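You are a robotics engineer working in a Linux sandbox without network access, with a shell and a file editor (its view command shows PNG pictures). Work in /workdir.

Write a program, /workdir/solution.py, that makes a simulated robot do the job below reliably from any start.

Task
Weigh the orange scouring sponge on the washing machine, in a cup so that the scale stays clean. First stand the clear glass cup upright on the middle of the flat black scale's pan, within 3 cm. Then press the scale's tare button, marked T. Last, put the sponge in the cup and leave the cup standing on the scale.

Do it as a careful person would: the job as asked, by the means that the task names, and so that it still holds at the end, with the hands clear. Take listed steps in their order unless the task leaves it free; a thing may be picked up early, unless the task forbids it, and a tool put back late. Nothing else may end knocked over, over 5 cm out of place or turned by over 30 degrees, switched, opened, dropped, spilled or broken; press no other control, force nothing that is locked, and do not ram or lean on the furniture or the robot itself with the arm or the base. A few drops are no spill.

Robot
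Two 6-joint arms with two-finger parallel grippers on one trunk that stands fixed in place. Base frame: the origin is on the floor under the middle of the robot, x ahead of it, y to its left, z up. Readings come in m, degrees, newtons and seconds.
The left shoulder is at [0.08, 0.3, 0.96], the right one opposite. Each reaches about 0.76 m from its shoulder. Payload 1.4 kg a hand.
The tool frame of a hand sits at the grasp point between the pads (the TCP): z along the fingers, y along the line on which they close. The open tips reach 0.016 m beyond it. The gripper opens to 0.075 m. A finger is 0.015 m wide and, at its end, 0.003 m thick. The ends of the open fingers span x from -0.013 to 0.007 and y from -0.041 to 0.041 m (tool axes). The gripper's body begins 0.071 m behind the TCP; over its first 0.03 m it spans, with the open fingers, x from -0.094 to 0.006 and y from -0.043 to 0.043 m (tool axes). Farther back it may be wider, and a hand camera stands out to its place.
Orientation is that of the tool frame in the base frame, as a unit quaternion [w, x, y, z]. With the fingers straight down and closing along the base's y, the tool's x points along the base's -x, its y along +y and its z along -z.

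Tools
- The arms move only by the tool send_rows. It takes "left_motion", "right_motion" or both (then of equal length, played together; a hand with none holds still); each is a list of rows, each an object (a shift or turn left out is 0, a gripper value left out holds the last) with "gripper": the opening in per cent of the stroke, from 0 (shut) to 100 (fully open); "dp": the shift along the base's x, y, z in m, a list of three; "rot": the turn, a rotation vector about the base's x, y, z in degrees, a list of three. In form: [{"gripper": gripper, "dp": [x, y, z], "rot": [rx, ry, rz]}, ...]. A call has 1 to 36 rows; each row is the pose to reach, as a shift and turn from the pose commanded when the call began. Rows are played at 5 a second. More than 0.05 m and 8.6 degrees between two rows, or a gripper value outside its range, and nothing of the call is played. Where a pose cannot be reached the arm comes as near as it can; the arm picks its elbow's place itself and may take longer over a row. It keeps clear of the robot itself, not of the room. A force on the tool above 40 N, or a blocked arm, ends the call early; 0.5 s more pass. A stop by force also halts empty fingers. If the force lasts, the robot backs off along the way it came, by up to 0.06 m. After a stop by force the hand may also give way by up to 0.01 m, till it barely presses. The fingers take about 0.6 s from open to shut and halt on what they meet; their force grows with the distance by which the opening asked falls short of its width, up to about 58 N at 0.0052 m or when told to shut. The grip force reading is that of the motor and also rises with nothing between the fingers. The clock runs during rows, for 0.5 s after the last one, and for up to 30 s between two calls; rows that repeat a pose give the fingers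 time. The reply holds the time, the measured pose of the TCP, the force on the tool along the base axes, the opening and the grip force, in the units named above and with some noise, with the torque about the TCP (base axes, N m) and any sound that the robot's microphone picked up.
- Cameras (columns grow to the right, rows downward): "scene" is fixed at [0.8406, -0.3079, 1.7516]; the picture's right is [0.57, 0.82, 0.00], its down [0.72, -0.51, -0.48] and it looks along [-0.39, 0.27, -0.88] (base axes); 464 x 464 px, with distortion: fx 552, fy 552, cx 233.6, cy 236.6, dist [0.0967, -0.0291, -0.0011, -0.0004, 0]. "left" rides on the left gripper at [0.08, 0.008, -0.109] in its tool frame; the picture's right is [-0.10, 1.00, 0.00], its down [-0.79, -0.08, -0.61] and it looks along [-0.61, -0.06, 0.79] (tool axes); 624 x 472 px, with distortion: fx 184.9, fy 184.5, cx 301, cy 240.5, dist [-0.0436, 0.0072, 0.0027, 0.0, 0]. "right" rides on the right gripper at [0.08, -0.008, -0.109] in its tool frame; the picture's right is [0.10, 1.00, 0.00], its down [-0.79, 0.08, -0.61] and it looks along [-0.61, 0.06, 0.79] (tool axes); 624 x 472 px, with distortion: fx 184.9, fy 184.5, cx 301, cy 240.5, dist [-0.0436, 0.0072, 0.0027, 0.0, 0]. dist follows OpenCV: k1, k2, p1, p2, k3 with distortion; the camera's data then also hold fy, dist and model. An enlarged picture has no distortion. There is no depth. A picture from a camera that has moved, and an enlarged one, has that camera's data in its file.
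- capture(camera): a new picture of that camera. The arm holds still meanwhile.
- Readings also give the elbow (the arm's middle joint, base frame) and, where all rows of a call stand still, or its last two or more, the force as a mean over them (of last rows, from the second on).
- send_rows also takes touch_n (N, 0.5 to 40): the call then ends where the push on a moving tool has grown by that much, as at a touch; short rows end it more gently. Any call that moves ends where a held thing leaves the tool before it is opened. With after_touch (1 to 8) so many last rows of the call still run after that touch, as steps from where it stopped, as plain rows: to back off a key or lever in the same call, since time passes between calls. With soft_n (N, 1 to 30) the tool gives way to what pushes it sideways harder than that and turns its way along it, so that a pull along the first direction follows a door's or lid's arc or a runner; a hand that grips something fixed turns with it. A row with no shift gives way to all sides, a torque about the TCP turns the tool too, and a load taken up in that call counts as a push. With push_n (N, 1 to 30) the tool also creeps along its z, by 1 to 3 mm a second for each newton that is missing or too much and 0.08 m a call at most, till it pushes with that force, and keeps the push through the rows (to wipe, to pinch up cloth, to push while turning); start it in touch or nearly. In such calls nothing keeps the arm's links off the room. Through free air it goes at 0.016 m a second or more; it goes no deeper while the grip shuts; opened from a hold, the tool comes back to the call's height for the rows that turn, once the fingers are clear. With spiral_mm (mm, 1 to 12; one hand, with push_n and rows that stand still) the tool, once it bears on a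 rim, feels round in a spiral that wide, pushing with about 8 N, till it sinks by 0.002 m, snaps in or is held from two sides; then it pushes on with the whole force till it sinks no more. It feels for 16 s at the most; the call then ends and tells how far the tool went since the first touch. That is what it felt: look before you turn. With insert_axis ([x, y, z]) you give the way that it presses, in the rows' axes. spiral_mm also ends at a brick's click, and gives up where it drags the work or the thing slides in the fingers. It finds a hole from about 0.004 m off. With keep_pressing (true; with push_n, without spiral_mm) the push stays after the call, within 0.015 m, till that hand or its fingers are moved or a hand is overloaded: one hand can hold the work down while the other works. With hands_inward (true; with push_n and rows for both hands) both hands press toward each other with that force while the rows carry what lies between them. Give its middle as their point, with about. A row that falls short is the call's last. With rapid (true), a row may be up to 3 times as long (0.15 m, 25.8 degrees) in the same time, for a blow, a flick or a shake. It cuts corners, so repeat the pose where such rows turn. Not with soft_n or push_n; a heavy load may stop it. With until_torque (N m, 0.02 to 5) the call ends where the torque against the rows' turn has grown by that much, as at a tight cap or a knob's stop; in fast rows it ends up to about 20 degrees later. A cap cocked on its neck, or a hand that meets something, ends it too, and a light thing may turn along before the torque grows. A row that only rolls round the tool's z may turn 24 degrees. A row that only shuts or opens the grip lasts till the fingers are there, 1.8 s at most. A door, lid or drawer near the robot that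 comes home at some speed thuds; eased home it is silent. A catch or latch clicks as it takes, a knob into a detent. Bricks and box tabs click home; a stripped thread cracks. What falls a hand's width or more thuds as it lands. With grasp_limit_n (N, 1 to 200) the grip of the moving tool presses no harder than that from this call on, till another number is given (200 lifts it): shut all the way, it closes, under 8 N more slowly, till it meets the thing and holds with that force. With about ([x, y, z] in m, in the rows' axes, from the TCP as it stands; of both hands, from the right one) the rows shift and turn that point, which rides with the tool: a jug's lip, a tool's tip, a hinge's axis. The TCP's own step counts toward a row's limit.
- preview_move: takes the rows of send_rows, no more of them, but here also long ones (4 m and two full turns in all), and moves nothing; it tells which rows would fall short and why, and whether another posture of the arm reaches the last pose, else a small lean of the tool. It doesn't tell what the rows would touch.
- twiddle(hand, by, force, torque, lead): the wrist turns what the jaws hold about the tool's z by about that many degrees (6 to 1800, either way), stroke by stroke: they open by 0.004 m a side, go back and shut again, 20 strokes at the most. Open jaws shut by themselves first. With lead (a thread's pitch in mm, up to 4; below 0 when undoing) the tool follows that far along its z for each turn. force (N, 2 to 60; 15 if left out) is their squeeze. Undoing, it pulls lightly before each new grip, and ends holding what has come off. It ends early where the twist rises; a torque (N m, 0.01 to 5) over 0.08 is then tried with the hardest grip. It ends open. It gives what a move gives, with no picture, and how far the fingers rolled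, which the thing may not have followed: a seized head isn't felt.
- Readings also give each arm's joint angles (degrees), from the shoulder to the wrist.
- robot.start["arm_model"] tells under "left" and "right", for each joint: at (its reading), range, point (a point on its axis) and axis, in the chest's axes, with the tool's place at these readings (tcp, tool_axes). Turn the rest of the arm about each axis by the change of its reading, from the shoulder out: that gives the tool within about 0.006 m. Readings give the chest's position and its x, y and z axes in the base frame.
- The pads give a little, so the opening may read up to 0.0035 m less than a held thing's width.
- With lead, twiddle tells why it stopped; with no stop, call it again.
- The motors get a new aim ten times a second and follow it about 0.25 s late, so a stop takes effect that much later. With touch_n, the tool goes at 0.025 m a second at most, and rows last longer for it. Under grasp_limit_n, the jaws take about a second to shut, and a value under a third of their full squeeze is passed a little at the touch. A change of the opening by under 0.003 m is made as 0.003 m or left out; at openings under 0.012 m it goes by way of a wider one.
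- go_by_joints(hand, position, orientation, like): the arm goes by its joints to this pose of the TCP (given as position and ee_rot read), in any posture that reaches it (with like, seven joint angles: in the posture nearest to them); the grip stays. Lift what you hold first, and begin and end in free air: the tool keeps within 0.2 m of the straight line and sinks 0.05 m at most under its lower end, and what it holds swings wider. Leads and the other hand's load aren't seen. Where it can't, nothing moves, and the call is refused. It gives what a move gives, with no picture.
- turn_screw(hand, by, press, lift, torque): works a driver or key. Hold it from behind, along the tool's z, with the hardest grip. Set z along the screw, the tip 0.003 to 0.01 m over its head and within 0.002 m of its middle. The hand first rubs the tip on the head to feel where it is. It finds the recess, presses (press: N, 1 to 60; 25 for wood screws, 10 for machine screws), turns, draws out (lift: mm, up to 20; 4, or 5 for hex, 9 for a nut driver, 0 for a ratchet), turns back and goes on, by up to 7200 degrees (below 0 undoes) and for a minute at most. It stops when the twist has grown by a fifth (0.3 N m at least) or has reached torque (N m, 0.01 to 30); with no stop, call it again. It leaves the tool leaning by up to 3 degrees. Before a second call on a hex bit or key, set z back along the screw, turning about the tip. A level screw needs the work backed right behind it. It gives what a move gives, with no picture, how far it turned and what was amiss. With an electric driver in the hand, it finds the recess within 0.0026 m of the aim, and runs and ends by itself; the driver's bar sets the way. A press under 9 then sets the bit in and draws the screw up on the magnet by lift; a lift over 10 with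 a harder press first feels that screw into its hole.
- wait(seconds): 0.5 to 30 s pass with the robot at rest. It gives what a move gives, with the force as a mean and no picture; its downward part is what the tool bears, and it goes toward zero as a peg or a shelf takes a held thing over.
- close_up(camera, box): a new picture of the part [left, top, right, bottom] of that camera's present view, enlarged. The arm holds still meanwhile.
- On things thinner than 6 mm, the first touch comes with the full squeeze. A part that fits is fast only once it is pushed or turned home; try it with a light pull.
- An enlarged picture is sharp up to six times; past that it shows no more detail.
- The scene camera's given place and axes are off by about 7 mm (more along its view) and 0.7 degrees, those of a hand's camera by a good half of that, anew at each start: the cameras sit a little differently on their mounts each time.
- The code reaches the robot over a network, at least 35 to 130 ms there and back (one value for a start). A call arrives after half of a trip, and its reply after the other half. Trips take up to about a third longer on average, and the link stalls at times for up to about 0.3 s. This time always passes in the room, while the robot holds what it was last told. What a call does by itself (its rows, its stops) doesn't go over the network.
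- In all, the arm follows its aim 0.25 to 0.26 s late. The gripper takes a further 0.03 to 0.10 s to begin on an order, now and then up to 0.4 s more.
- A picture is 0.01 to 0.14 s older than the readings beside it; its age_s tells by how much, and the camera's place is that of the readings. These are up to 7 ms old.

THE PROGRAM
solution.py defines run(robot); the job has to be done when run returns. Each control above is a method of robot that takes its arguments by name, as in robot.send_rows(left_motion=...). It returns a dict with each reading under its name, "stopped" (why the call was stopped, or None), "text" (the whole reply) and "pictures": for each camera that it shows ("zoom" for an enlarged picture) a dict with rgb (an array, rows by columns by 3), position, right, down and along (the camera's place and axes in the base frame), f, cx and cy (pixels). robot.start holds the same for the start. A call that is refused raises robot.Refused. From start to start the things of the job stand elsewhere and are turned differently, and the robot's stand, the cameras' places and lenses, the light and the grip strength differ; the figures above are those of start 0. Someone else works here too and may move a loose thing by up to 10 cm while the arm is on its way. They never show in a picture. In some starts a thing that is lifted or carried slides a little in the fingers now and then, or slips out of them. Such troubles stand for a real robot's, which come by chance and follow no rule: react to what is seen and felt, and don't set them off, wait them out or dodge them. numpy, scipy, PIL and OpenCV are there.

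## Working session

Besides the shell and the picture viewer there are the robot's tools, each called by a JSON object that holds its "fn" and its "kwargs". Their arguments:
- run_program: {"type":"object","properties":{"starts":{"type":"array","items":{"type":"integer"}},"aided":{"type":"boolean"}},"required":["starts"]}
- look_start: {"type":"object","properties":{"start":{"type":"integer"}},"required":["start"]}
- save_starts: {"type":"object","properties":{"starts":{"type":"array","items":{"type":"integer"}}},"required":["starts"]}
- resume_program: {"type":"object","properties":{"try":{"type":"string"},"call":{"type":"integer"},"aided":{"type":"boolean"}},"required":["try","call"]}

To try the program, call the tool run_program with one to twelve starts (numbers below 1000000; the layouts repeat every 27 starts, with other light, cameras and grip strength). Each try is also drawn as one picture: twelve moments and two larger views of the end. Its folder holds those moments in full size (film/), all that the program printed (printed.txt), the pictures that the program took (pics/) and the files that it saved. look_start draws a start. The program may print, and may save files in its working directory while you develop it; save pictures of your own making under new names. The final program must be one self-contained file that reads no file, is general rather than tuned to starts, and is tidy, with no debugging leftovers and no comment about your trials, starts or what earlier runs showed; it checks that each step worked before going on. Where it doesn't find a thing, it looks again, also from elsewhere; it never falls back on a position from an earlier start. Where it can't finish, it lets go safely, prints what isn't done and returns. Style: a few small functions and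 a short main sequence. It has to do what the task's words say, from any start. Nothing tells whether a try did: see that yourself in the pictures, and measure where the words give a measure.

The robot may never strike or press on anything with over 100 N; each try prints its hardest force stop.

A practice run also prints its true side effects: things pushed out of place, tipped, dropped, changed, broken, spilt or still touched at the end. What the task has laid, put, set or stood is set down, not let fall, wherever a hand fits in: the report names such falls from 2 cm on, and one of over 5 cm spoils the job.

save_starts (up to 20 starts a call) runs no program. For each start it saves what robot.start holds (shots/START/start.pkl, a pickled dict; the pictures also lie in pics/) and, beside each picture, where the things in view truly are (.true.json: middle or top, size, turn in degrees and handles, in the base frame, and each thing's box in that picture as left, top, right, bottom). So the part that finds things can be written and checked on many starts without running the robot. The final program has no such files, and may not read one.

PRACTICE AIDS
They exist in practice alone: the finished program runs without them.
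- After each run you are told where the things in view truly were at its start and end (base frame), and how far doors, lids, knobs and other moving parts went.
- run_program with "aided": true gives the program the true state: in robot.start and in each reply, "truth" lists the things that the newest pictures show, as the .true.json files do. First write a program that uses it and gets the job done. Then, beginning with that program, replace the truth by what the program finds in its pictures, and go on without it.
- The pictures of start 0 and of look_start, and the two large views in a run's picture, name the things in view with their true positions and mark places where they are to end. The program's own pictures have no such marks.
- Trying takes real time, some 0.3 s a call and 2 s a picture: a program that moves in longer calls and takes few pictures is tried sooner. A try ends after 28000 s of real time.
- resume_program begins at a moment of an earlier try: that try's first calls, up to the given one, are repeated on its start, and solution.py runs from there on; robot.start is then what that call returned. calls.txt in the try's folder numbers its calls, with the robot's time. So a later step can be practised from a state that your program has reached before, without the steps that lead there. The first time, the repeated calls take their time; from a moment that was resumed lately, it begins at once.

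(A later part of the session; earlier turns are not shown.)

View /workdir/runs/064_start321/film.png

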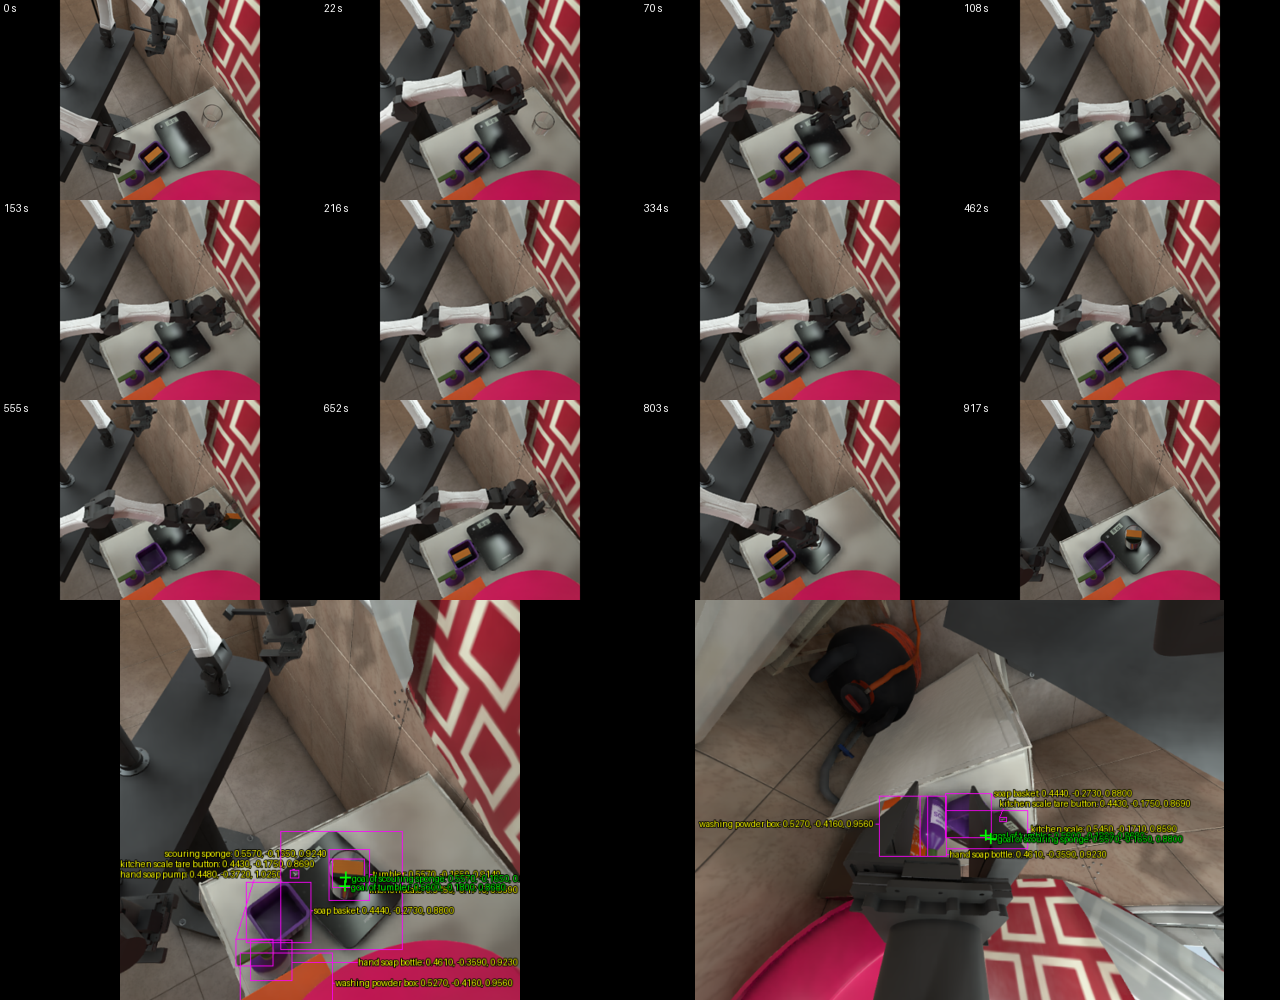

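```bash
cd /workdir && ls && ls src && wc -l src/*
```

```text
dev
final_045.py
final_055.py
final_064.py
mk.sh
pics
runs
shots
solution.py
src
src_028
src_034
src_035
src_044
src_045
src_055
src_064
src_ctx3
src_ctx5
start0
a_head.py
b_geo.py
c_vis.py
d_see.py
e_hand.py
f_task.py
note.py
   34 src/a_head.py
   68 src/b_geo.py
  128 src/c_vis.py
  150 src/d_see.py
  184 src/e_hand.py
  510 src/f_task.py
   43 src/note.py
 1117 total
```

```bash
cd /workdir && sed -n 1,420p solution.py
```

```text
"""Weighs the sponge in the glass: stands the glass on the scale, presses tare, puts the sponge in."""
import cv2
import numpy as np
from scipy import ndimage
from scipy.spatial.transform import Rotation

# Lengths are in metres, angles in degrees. A pose is a pair of a place and a matrix of axes.
UP, UPRIGHT = np.array([0.0, 0.0, 1.0]), np.eye(3)
TOP = 0.85

# The scale, about the middle of its plate, with x away from its display.
SCALE_SIZE, SCALE_HEIGHT = np.array([0.22, 0.17]), 0.018
DISPLAY = np.array([-0.086, 0.0]), np.array([0.024, 0.061])
PAN, TARE = np.array([0.018, 0.0, 0.0]), np.array([-0.086, -0.055, 0.003])

CUP_HEIGHT, CUP_RADIUS, CUP_FOOT, CUP_WALL, CUP_MASS = 0.0925, 0.039, 0.0342, 0.0026, 0.25

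# The sponge on its long edge, about the middle of its top, with x toward its green pad.
SPONGE_LENGTH, SPONGE_HEIGHT, SPONGE_TOP = 0.072, 0.063, TOP + 0.066
FOAM = np.array([-0.0042, 0.0]), np.array([0.029, SPONGE_LENGTH])
PAD = np.array([0.0145, 0.0]), np.array([0.0084, SPONGE_LENGTH])

# The hand, in tool axes; the lag of each joint behind its aim; the give of the three lifting joints per kg m.
OPEN = 0.075
TIP, CAMERA = np.array([0.007, 0.0, 0.015]), np.array([0.088, 0.0, -0.12])
FINGER = np.array([[0.0077, 0.0201, -0.045], [0.0073, 0.0069, -0.013], [0.0069, 0.0024, 0.0147],
                   [0.006, 0.0001, 0.0153], [-0.0054, -0.0004, 0.0129], [-0.0409, 0.0009, -0.03]])
JOINT_LAG, JOINT_GIVE = np.array([0.27, 1.0, 0.8, 0.65, 0.45, 0.35]), np.array([7.0, 7.0, 56.0])


class Unfinished(Exception):
    """A step that could not be done."""


# ---- Geometry

def unit(v):
    v = np.asarray(v, float)
    return v / np.linalg.norm(v, axis=-1, keepdims=True)


def apart(a, b):
    """Level distance between two places."""
    return np.linalg.norm((a - b)[:2])


def turn(axis, degrees):
    return Rotation.from_rotvec(np.radians(degrees) * unit(axis)).as_matrix()


def turn_between(a, b):
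    """The rotation vector that takes the axes a to the axes b."""
    return Rotation.from_matrix(b @ a.T).as_rotvec(degrees=True)


def ahead(heading, forward, left=0.0, up=0.0):
    return turn(UP, heading) @ [forward, left, up]


def placed(pose, points):
    return points @ pose[1].T + pose[0]


def grid(middle, reach, step):
    """Points on a level square round a place, rows along x and columns along y."""
    ticks = step * np.arange(-round(reach / step), round(reach / step) + 1)
    return middle + np.stack(np.meshgrid(ticks, ticks, [0.0], indexing="ij"), -1)[:, :, 0]


def block(middle, reach, height):
    """27 points that fill a block round a place."""
    return middle + (np.array(list(np.ndindex(3, 3, 3))) - 1) * [reach, reach, height]


def outside(xy, middle, size):
    """How far points lie outside a rectangle; below 0 within it."""
    return (abs(xy - middle) - size / 2).max(-1)


def strokes(corners, step):
    """Cuts a polyline into short directed strokes, (n, 2, 3)."""
    corners, out = np.asarray(corners, float), []
    for a, b in zip(corners, corners[1:]):
        line = np.linspace(a, b, max(1, round(np.linalg.norm(b - a) / step)) + 1)
        out.append(np.stack([line[:-1], line[1:]], 1))
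    return np.concatenate(out)


def rectangle(middle, size, step, radius=0.0):
    """Strokes counter-clockwise round a level rectangle with rounded corners."""
    corners = []
    for k, sign in enumerate([(1, 1), (-1, 1), (-1, -1), (1, -1)]):
        for a in np.radians(90 * k + np.linspace(0, 90, 5 if radius else 1)):
            corners.append([*(middle + sign * (size / 2 - radius) + radius * np.array([np.cos(a), np.sin(a)])), 0])
    return strokes(corners + corners[:1], step)


def ring(radius, height, count):
    a = np.linspace(0, 2 * np.pi, count + 1)
    return strokes(np.c_[radius * np.cos(a), radius * np.sin(a), np.full(count + 1, height)], 1.0)


# ---- Pictures

def project(pic, points):
    d = np.asarray(points) - pic["position"]
    depth = np.maximum(d @ pic["along"], 1e-3)
    x, y = d @ pic["right"] / depth, d @ pic["down"] / depth
    k1, k2, p1, p2, k3 = pic.get("dist", np.zeros(5))
    r2 = np.minimum(x * x + y * y, 9.0)
    g = 1 + r2 * (k1 + r2 * (k2 + r2 * k3))
    u = x * g + 2 * p1 * x * y + p2 * (r2 + 2 * x * x)
    v = y * g + p1 * (r2 + 2 * y * y) + 2 * p2 * x * y
    return np.stack([pic["cx"] + pic["f"] * u, pic["cy"] + pic.get("fy", pic["f"]) * v], -1)


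def in_view(pic, lines, at=0.0):
    """Those of the strokes about a place that the picture shows."""
    uv = project(pic, at + lines.mean(1))
    return lines[((uv > 4) & (uv < np.array(pic["rgb"].shape[1::-1]) - 4)).all(1)]


def reframe(pic, R, p):
    """The picture with its camera turned by R and then shifted by p."""
    return {**pic, "position": R @ pic["position"] + p, **{k: R @ pic[k] for k in ("right", "down", "along")}}


def take(robot, camera, view, points=None):
    """A new picture; enlarged to these points, as `view` shows them, if any are given."""
    if points is None:
        return robot.capture(camera=camera)["pictures"][camera]
    size = np.array(view["rgb"].shape[1::-1])
    uv = np.clip(project(view, np.reshape(points, (-1, 3))), 0, size)
    half = size / 2 * np.clip(max(1.15 * np.ptp(uv, axis=0) / size), 1 / 6, 1)
    middle = np.clip((uv.min(0) + uv.max(0)) / 2, half, size - half)
    return robot.close_up(camera=camera, box=[int(v) for v in (*(middle - half), *(middle + half))])["pictures"]["zoom"]


def sample(image, uv, beyond=np.nan):
    return ndimage.map_coordinates(image, [uv[..., 1], uv[..., 0]], order=1, cval=beyond)


def log_colours(rgb, blur=0.8):
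    return np.log(cv2.GaussianBlur(rgb.astype(np.float32), (0, 0), blur) + 25)


def step_edge(image):
    """Strength of a step from dark to bright along a stroke's normal."""
    return lambda uv, n: sample(image, uv + n) - sample(image, uv - n)


def colour_edge(pic):
    """Strength of any change of colour across a stroke."""
    planes = log_colours(pic["rgb"]).transpose(2, 0, 1)
    return lambda uv, n: np.sqrt(sum(step_edge(plane)(uv, n) ** 2 for plane in planes) / 3)


def fit_edges(pic, strength, least, model, spread, reaches, start=0.0):
    """Moves the strokes model(x) onto the picture's edges; x has zero mean and this spread.

    Returns x and the share of the strokes that then lie on an edge."""
    spread = np.asarray(spread, float)
    x = np.zeros(len(spread)) + start
    for reach in reaches:
        lines = model(x)
        ends = project(pic, lines)
        mid, n = project(pic, lines.mean(1)), unit((ends[:, 1] - ends[:, 0])[:, ::-1] * [-1, 1] + 1e-9)
        wide = np.maximum(2.5, reach * pic["f"] / np.linalg.norm(lines.mean(1) - pic["position"], axis=1))
        s = wide[:, None] * np.linspace(-1, 1, 4 * int(min(wide.max(), 60)) + 1)
        g = np.nan_to_num(strength(mid[:, None] + s[..., None] * n[:, None], n[:, None]))
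        rows, k = np.arange(len(g)), (g * (1 - 0.4 * (s / wide[:, None]) ** 2)).argmax(1)
        found = g[rows, k] > least
        w = np.maximum(g - 0.6 * g[rows, k, None], 0) * (abs(s - s[rows, k, None]) < 2.1) + 1e-12
        edge = mid + n * ((w * s).sum(1) / w.sum(1))[:, None]

        def miss(x):
            return np.sum((project(pic, model(x).mean(1)) - edge) * n, 1) / np.maximum(0.5, wide / 5)
        for _ in range(6):
            r = miss(x)
            J = np.stack([miss(x + 1e-3 * e) - r for e in np.diag(spread)], 1) * 1e3
            w = found / (1 + r * r) ** 1.5
            x = x - spread * np.linalg.solve(J.T @ (w[:, None] * J) + np.eye(len(x)), J.T @ (w * r) + x / spread)
    return x, np.mean(found & (abs(miss(x)) < 2))


def match(pic, image, near, reach, size, contrasts):
    """Score and pose of a level pattern that fits within `size`.

    contrasts(xy) lists pairs of its parts; of each pair the first is the brighter in the image."""
    step, best = size / 70, (0.0, (near, np.eye(3)))
    places = grid(near, reach + size / 2, step)
    plan = sample(image, project(pic, places), np.median(image)).astype(np.float32)
    for axes in (turn(UP, heading) for heading in range(0, 360, 4)):
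        pairs = contrasts((grid(np.zeros(3), size / 2, step) @ axes)[..., :2])
        score = np.prod([np.maximum(cv2.filter2D(plan, -1, a / a.sum() - b / b.sum()), 0) for a, b in pairs], axis=0)
        if score.max() > best[0]:
            best = score.max(), (places.reshape(-1, 3)[score.argmax()], axes)
    return best


def refine(pic, strength, least, outline, pose, depth):
    """Fits outline(pose) of a level thing to the edges, letting its distance be off by about `depth`.

    Returns its pose, the shift along the view that its size asks for, and the share that fits."""
    sight = unit(pose[0] - pic["position"])

    def moved(x):
        return pose[0] + [x[0], x[1], 0], turn(UP, x[2]) @ pose[1]
    x, share = fit_edges(pic, strength, least, lambda x: outline(moved(x)) + x[3] * sight,
                         [0.01, 0.01, 4, depth], [0.008, 0.005, 0.003, 0.002])
    return moved(x), x[3] * sight, share


def line_field(pic, blur):
    """At each pixel the doubled direction across the thin line there, of length 0 (none) to 1 (a clear one)."""
    slope, steps = (cv2.Sobel(image, -1, 1, 0) + 1j * cv2.Sobel(image, -1, 0, 1)
                    for image in (log_colours(pic["rgb"], blur), log_colours(cv2.medianBlur(pic["rgb"], 7), blur)))
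    field, energy, steps = (ndimage.gaussian_filter(a.sum(2), blur) for a in (slope ** 2, abs(slope) ** 2, abs(steps) ** 2))
    return field / (energy + steps + 2 * np.percentile(energy, 25) + 1e-5)


def best_place(pic, field, lines, places):
    """The mean agreement with the picture's lines, and the place, at which these strokes agree best."""
    places = places.reshape(-1, 3)
    ends = project(pic, places[:, None, None] + lines)
    way = (ends[..., 1, :] - ends[..., 0, :]) @ [1, 1j] + 1e-9
    score = -(sample(field, ends.mean(-2), 0) * np.conj(way / abs(way)) ** 2).real.mean(1)
    return score.max(), places[score.argmax()]


# ---- The things in the pictures. A camera is a Hand or the Scene.

class Scene:
    def __init__(self, robot):
        self.robot, self.view = robot, take(robot, "scene", None)

    def look(self, points=None):
        return take(self.robot, "scene", self.view, points)


def scale_strokes(scale, eye):
    """The scale's plate and display as seen from eye, dark on the same side of every stroke."""
    plate = placed(scale, rectangle(0, SCALE_SIZE, 0.006, 0.02))
    outward = np.cross(plate[:, 1] - plate[:, 0], UP)
    plate[..., 2] -= np.where(np.sum(outward * (eye - plate[:, 0]), 1) > 0, 0.004, 0.0005)[:, None]
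    return np.concatenate([plate, placed(scale, rectangle(*DISPLAY, 0.004))[:, ::-1]])


def spot_scale(camera, near, reach):
    """Pose of the dark plate with its bright display, or None."""
    def contrasts(xy):
        plate, display = outside(xy, 0, SCALE_SIZE), outside(xy, *DISPLAY)
        return (abs(plate - 0.01) < 0.006, plate < -0.004), (display < 0, abs(display - 0.007) < 0.004)
    pic = camera.look()
    image = log_colours(pic["rgb"]).mean(2)
    score, pose = match(pic, image, np.r_[near[:2], TOP + SCALE_HEIGHT], reach, 0.3, contrasts)
    pose, _, share = refine(pic, step_edge(image), 0.12, lambda pose: scale_strokes(pose, pic["position"]), pose, 0.02)
    return pose if score > 0.1 and share > 0.45 else None


def off_scale(scale, place):
    """How far a place lies beside the scale; below 0 over it."""
    return outside(((place - scale[0]) @ scale[1])[:2], 0, SCALE_SIZE)


def ground(scale, place):
    """The point on the scale's plate, or else on the machine's top, under a place."""
    return np.r_[place[:2], TOP + SCALE_HEIGHT * (off_scale(scale, place) < 0)]


def cup_strokes(foot, eye, axes=UPRIGHT):
    """The lines of the glass about its foot, as seen from eye: rim, both faces of the wall, floor and foot."""
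    eye = (eye - foot) @ axes
    x = unit(eye * [1, 1, 0])
    cos = np.clip((CUP_FOOT + (CUP_RADIUS - CUP_FOOT) * eye[2] / CUP_HEIGHT) / (eye @ x), 0, 1)
    flanks = [cos * x + sign * np.sqrt(1 - cos ** 2) * np.cross(UP, x) for sign in (-1, 1)]
    sides = [strokes([(CUP_FOOT - inward) * out, (CUP_RADIUS - inward) * out + CUP_HEIGHT * UP], 0.006)
             for out in flanks for inward in (0, CUP_WALL)]
    base = ring(CUP_FOOT, 0, 48)
    lines = [ring(CUP_RADIUS, CUP_HEIGHT, 48), *sides, ring(0.032, 0.01, 20), base[base.mean(1) @ x > 0]]
    return np.concatenate(lines) @ axes.T


def check_cup(camera, foot, least=0.45, slack=0.012, axes=UPRIGHT):
    """The glass's foot if an enlarged picture shows it within about `slack` of this place, or None."""
    pic = camera.look(placed((foot, axes), block(CUP_HEIGHT / 2 * UP, 0.04 + slack, 0.046 + slack)))
    sight = unit(foot + CUP_HEIGHT / 2 * axes[:, 2] - pic["position"])
    side = unit(np.cross(UP, sight))
    across, fits = np.array([side, np.cross(sight, side), sight]), [(0.0, foot)]
    fields = [(line_field(pic, 2.0), slack, 0.002), (line_field(pic, 0.8), 0.002, 0.0005)]
    for place in foot + sight * np.arange(-slack, slack + 0.001, 0.003)[:, None]:
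        lines = in_view(pic, cup_strokes(place, pic["position"], axes), place)
        if len(lines) > 50:
            for field, reach, step in fields:
                score, place = best_place(pic, field, lines, place + grid(0, reach, step) @ across)
            fits.append((score, place))
    score, place = max(fits, key=lambda fit: fit[0])
    return place if score > least else None


def lines_round(camera, foot, reach):
    """A picture that would show a glass within reach of a place, and its thin lines."""
    pic = camera.look(block(foot + CUP_HEIGHT / 2 * UP, reach + 0.04, 0.05))
    return pic, line_field(pic, max(0.8, 0.00135 * pic["f"] / np.linalg.norm(foot - pic["position"])))


def spot_cup(camera, scale, near, reach):
    """The foot of the upright glass within reach of a place, or None."""
    pic, field = lines_round(camera, ground(scale, near), reach)
    guesses = [best_place(pic, field, cup_strokes(tile, pic["position"])[::2], grid(tile, 0.024, 0.003))
               for tile in (ground(scale, tile) for tile in grid(near, reach, 0.048).reshape(-1, 3))]
    checked = (check_cup(camera, ground(scale, guess)) for _, guess in sorted(guesses, key=lambda g: -g[0])[:6])
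    return next((foot for foot in checked if foot is not None), None)


def leaning_poses(scale):
    """The ways in which the glass can rest with one side of its foot on the scale's edge."""
    for a, b in placed(scale, rectangle(0, SCALE_SIZE, 0.01, 0.02)):
        out = np.cross(unit(b - a), UP)
        for tilt in range(16, 36, 2):
            axes = turn(np.cross(UP, out), tilt)
            yield a + SCALE_HEIGHT * (out / np.tan(np.radians(tilt)) - UP) - CUP_FOOT * axes @ out, axes


def spot_leaning_cup(camera, scale, near, reach):
    """Pose of the glass if it leans off the scale's edge within reach of a place, or None."""
    pic, field = lines_round(camera, ground(scale, near), reach)
    guesses = [(*best_place(pic, field, cup_strokes(foot, pic["position"], axes), grid(foot, 0.006, 0.002)), axes)
               for foot, axes in leaning_poses(scale) if apart(foot, near) < reach]
    for _, guess, axes in sorted(guesses, key=lambda g: -g[0])[:3]:
        foot = check_cup(camera, guess, 0.45, 0.006, axes)
        if foot is not None:
            return foot, axes


def sponge_colours(pic):
    """1 where the picture has the sponge's orange, -1 where it has its dark green."""
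    rgb = cv2.GaussianBlur(pic["rgb"].astype(np.float32), (0, 0), 1.0)
    hue, saturation, value = cv2.cvtColor(rgb, cv2.COLOR_RGB2HSV).transpose(2, 0, 1)
    orange = (abs(hue - 32) < 9.5) & (saturation > 0.55) & (value > 35)
    green = (rgb[..., 1] > 1.1 * np.sqrt(rgb[..., 0] * rgb[..., 2])) & (hue > 55) & (value < 100)
    return orange.astype(np.float32) - green


def spot_sponge(camera, near, reach):
    """Pose of the sponge standing on its long edge within reach of a place, or None."""
    def contrasts(xy):
        foam, pad = outside(xy, *FOAM), outside(xy, *PAD)
        return (foam < 0, abs(foam - 0.003) < 0.003), (foam < 0, pad < 0)
    near = np.r_[near[:2], SPONGE_TOP]
    pic = camera.look(block(near, reach + 0.04, 0.01))
    colours, red = sponge_colours(pic), cv2.GaussianBlur(pic["rgb"][..., 0].astype(np.float32), (0, 0), 1.0)
    red = np.minimum(red / np.percentile(np.r_[red[colours > 0], 255], 85), 1.2)
    score, pose = match(pic, np.where(colours > 0, red ** 2, colours), near, reach, 0.1, contrasts)
    outline = rectangle(*FOAM, 0.002)[:, ::-1]
    pose, nearer, share = refine(pic, step_edge(red), 0.02, lambda pose: placed(pose, outline), pose, 0.003)
    return (pose[0] + nearer, pose[1]) if score > 0.45 and share > 0.6 else None


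def covered(pic, points):
    """Mask of the smallest convex patch of the picture that holds these points."""
    hull = cv2.convexHull(np.clip(project(pic, np.reshape(points, (-1, 3))), -5000, 5000).astype(np.int32))
    return cv2.fillConvexPoly(np.zeros(pic["rgb"].shape[:2], np.uint8), hull, 1) > 0


def sponge_at_cup(camera, foot):
    """How much of the glass the sponge fills in the picture, and how much sticks out, as shares of the glass."""
    pic = camera.look(block(foot + CUP_HEIGHT * 0.7 * UP, 0.065, 0.075))
    glass = covered(pic, foot + np.r_[ring(CUP_FOOT, 0, 24), ring(CUP_RADIUS + 0.002, CUP_HEIGHT + 0.002, 24)])
    patches, _ = ndimage.label(ndimage.binary_opening(sponge_colours(pic) > 0, iterations=3))
    sponge = np.isin(patches, patches[glass & (patches > 0)])
    return np.sum(sponge & glass) / max(1, glass.sum()), np.sum(sponge & ~glass) / max(1, glass.sum())


# ---- The arm

class Chain:
    """Closed-form kinematics of one arm, built from its arm model."""

    def __init__(self, model, chest):
        point, axis = np.array(model["point"]) + chest, np.array(model["axis"])
        tcp, axes = np.array(model["tcp"]) + chest, np.array(model["tool_axes"]).T
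        along = np.linalg.lstsq(np.c_[axis[5], -axis[6]], point[6] - point[5], rcond=None)[0][0]
        wrist = point[5] + along * axis[5]
        self.base = np.r_[point[0][:2], point[1][2]]
        self.ahead, *self.links = np.linalg.norm(np.diff([self.base, *point[[1, 3, 4]], wrist], axis=0), axis=1)
        self.wrist = axes.T @ (wrist - tcp)
        joints = [0, 1, 3, 4, 5, 6]
        self.low, self.high = np.array(model["range"])[joints].T + self.angles(tcp, axes) - np.array(model["at"])[joints]
        self.low[2] = 0.0

    def angles(self, p, R):
        """Joint angles for a pose, or for the nearest one that leaves the elbow a little bent."""
        upper, fore, link = self.links
        w = p + R @ self.wrist - self.base
        heading = np.arctan2(w[1], w[0])
        slope, swing, roll = Rotation.from_matrix(turn(UP, -np.degrees(heading)) @ R).as_euler("YXZ")
        slope %= 2 * np.pi
        out, up = np.hypot(*w[:2]) - self.ahead - link * np.sin(slope), w[2] - link * np.cos(slope)
        elbow = np.arccos(np.clip((out ** 2 + up ** 2 - upper ** 2 - fore ** 2) / (2 * upper * fore), -1, 0.995))
        lift = np.arctan2(out, up) - np.arctan2(fore * np.sin(elbow), upper + fore * np.cos(elbow))
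        return np.degrees([heading, lift, elbow, slope - lift - elbow, -swing, roll])

    def pose(self, q):
        slopes = np.radians(np.cumsum(q[1:4]))
        R = turn(UP, q[0]) @ Rotation.from_euler("YXZ", [sum(q[1:4]), -q[4], q[5]], degrees=True).as_matrix()
        w = ahead(q[0], self.ahead + self.links @ np.sin(slopes), 0, self.links @ np.cos(slopes))
        return self.base + w - R @ self.wrist, R

    def sag(self, q):
        """How far the joints give under a kilogram in the hand."""
        joints = self.ahead + np.cumsum([0, *(self.links[:2] * np.sin(np.radians(np.cumsum(q[1:3]))))])
        return np.r_[0, JOINT_GIVE * (apart(self.pose(q)[0], self.base) - joints), 0, 0]


class Hand:
    """One arm. Its pose p, R is the reading, corrected by what its camera has seen."""

    def __init__(self, robot, side):
        self.robot, self.side = robot, side
```

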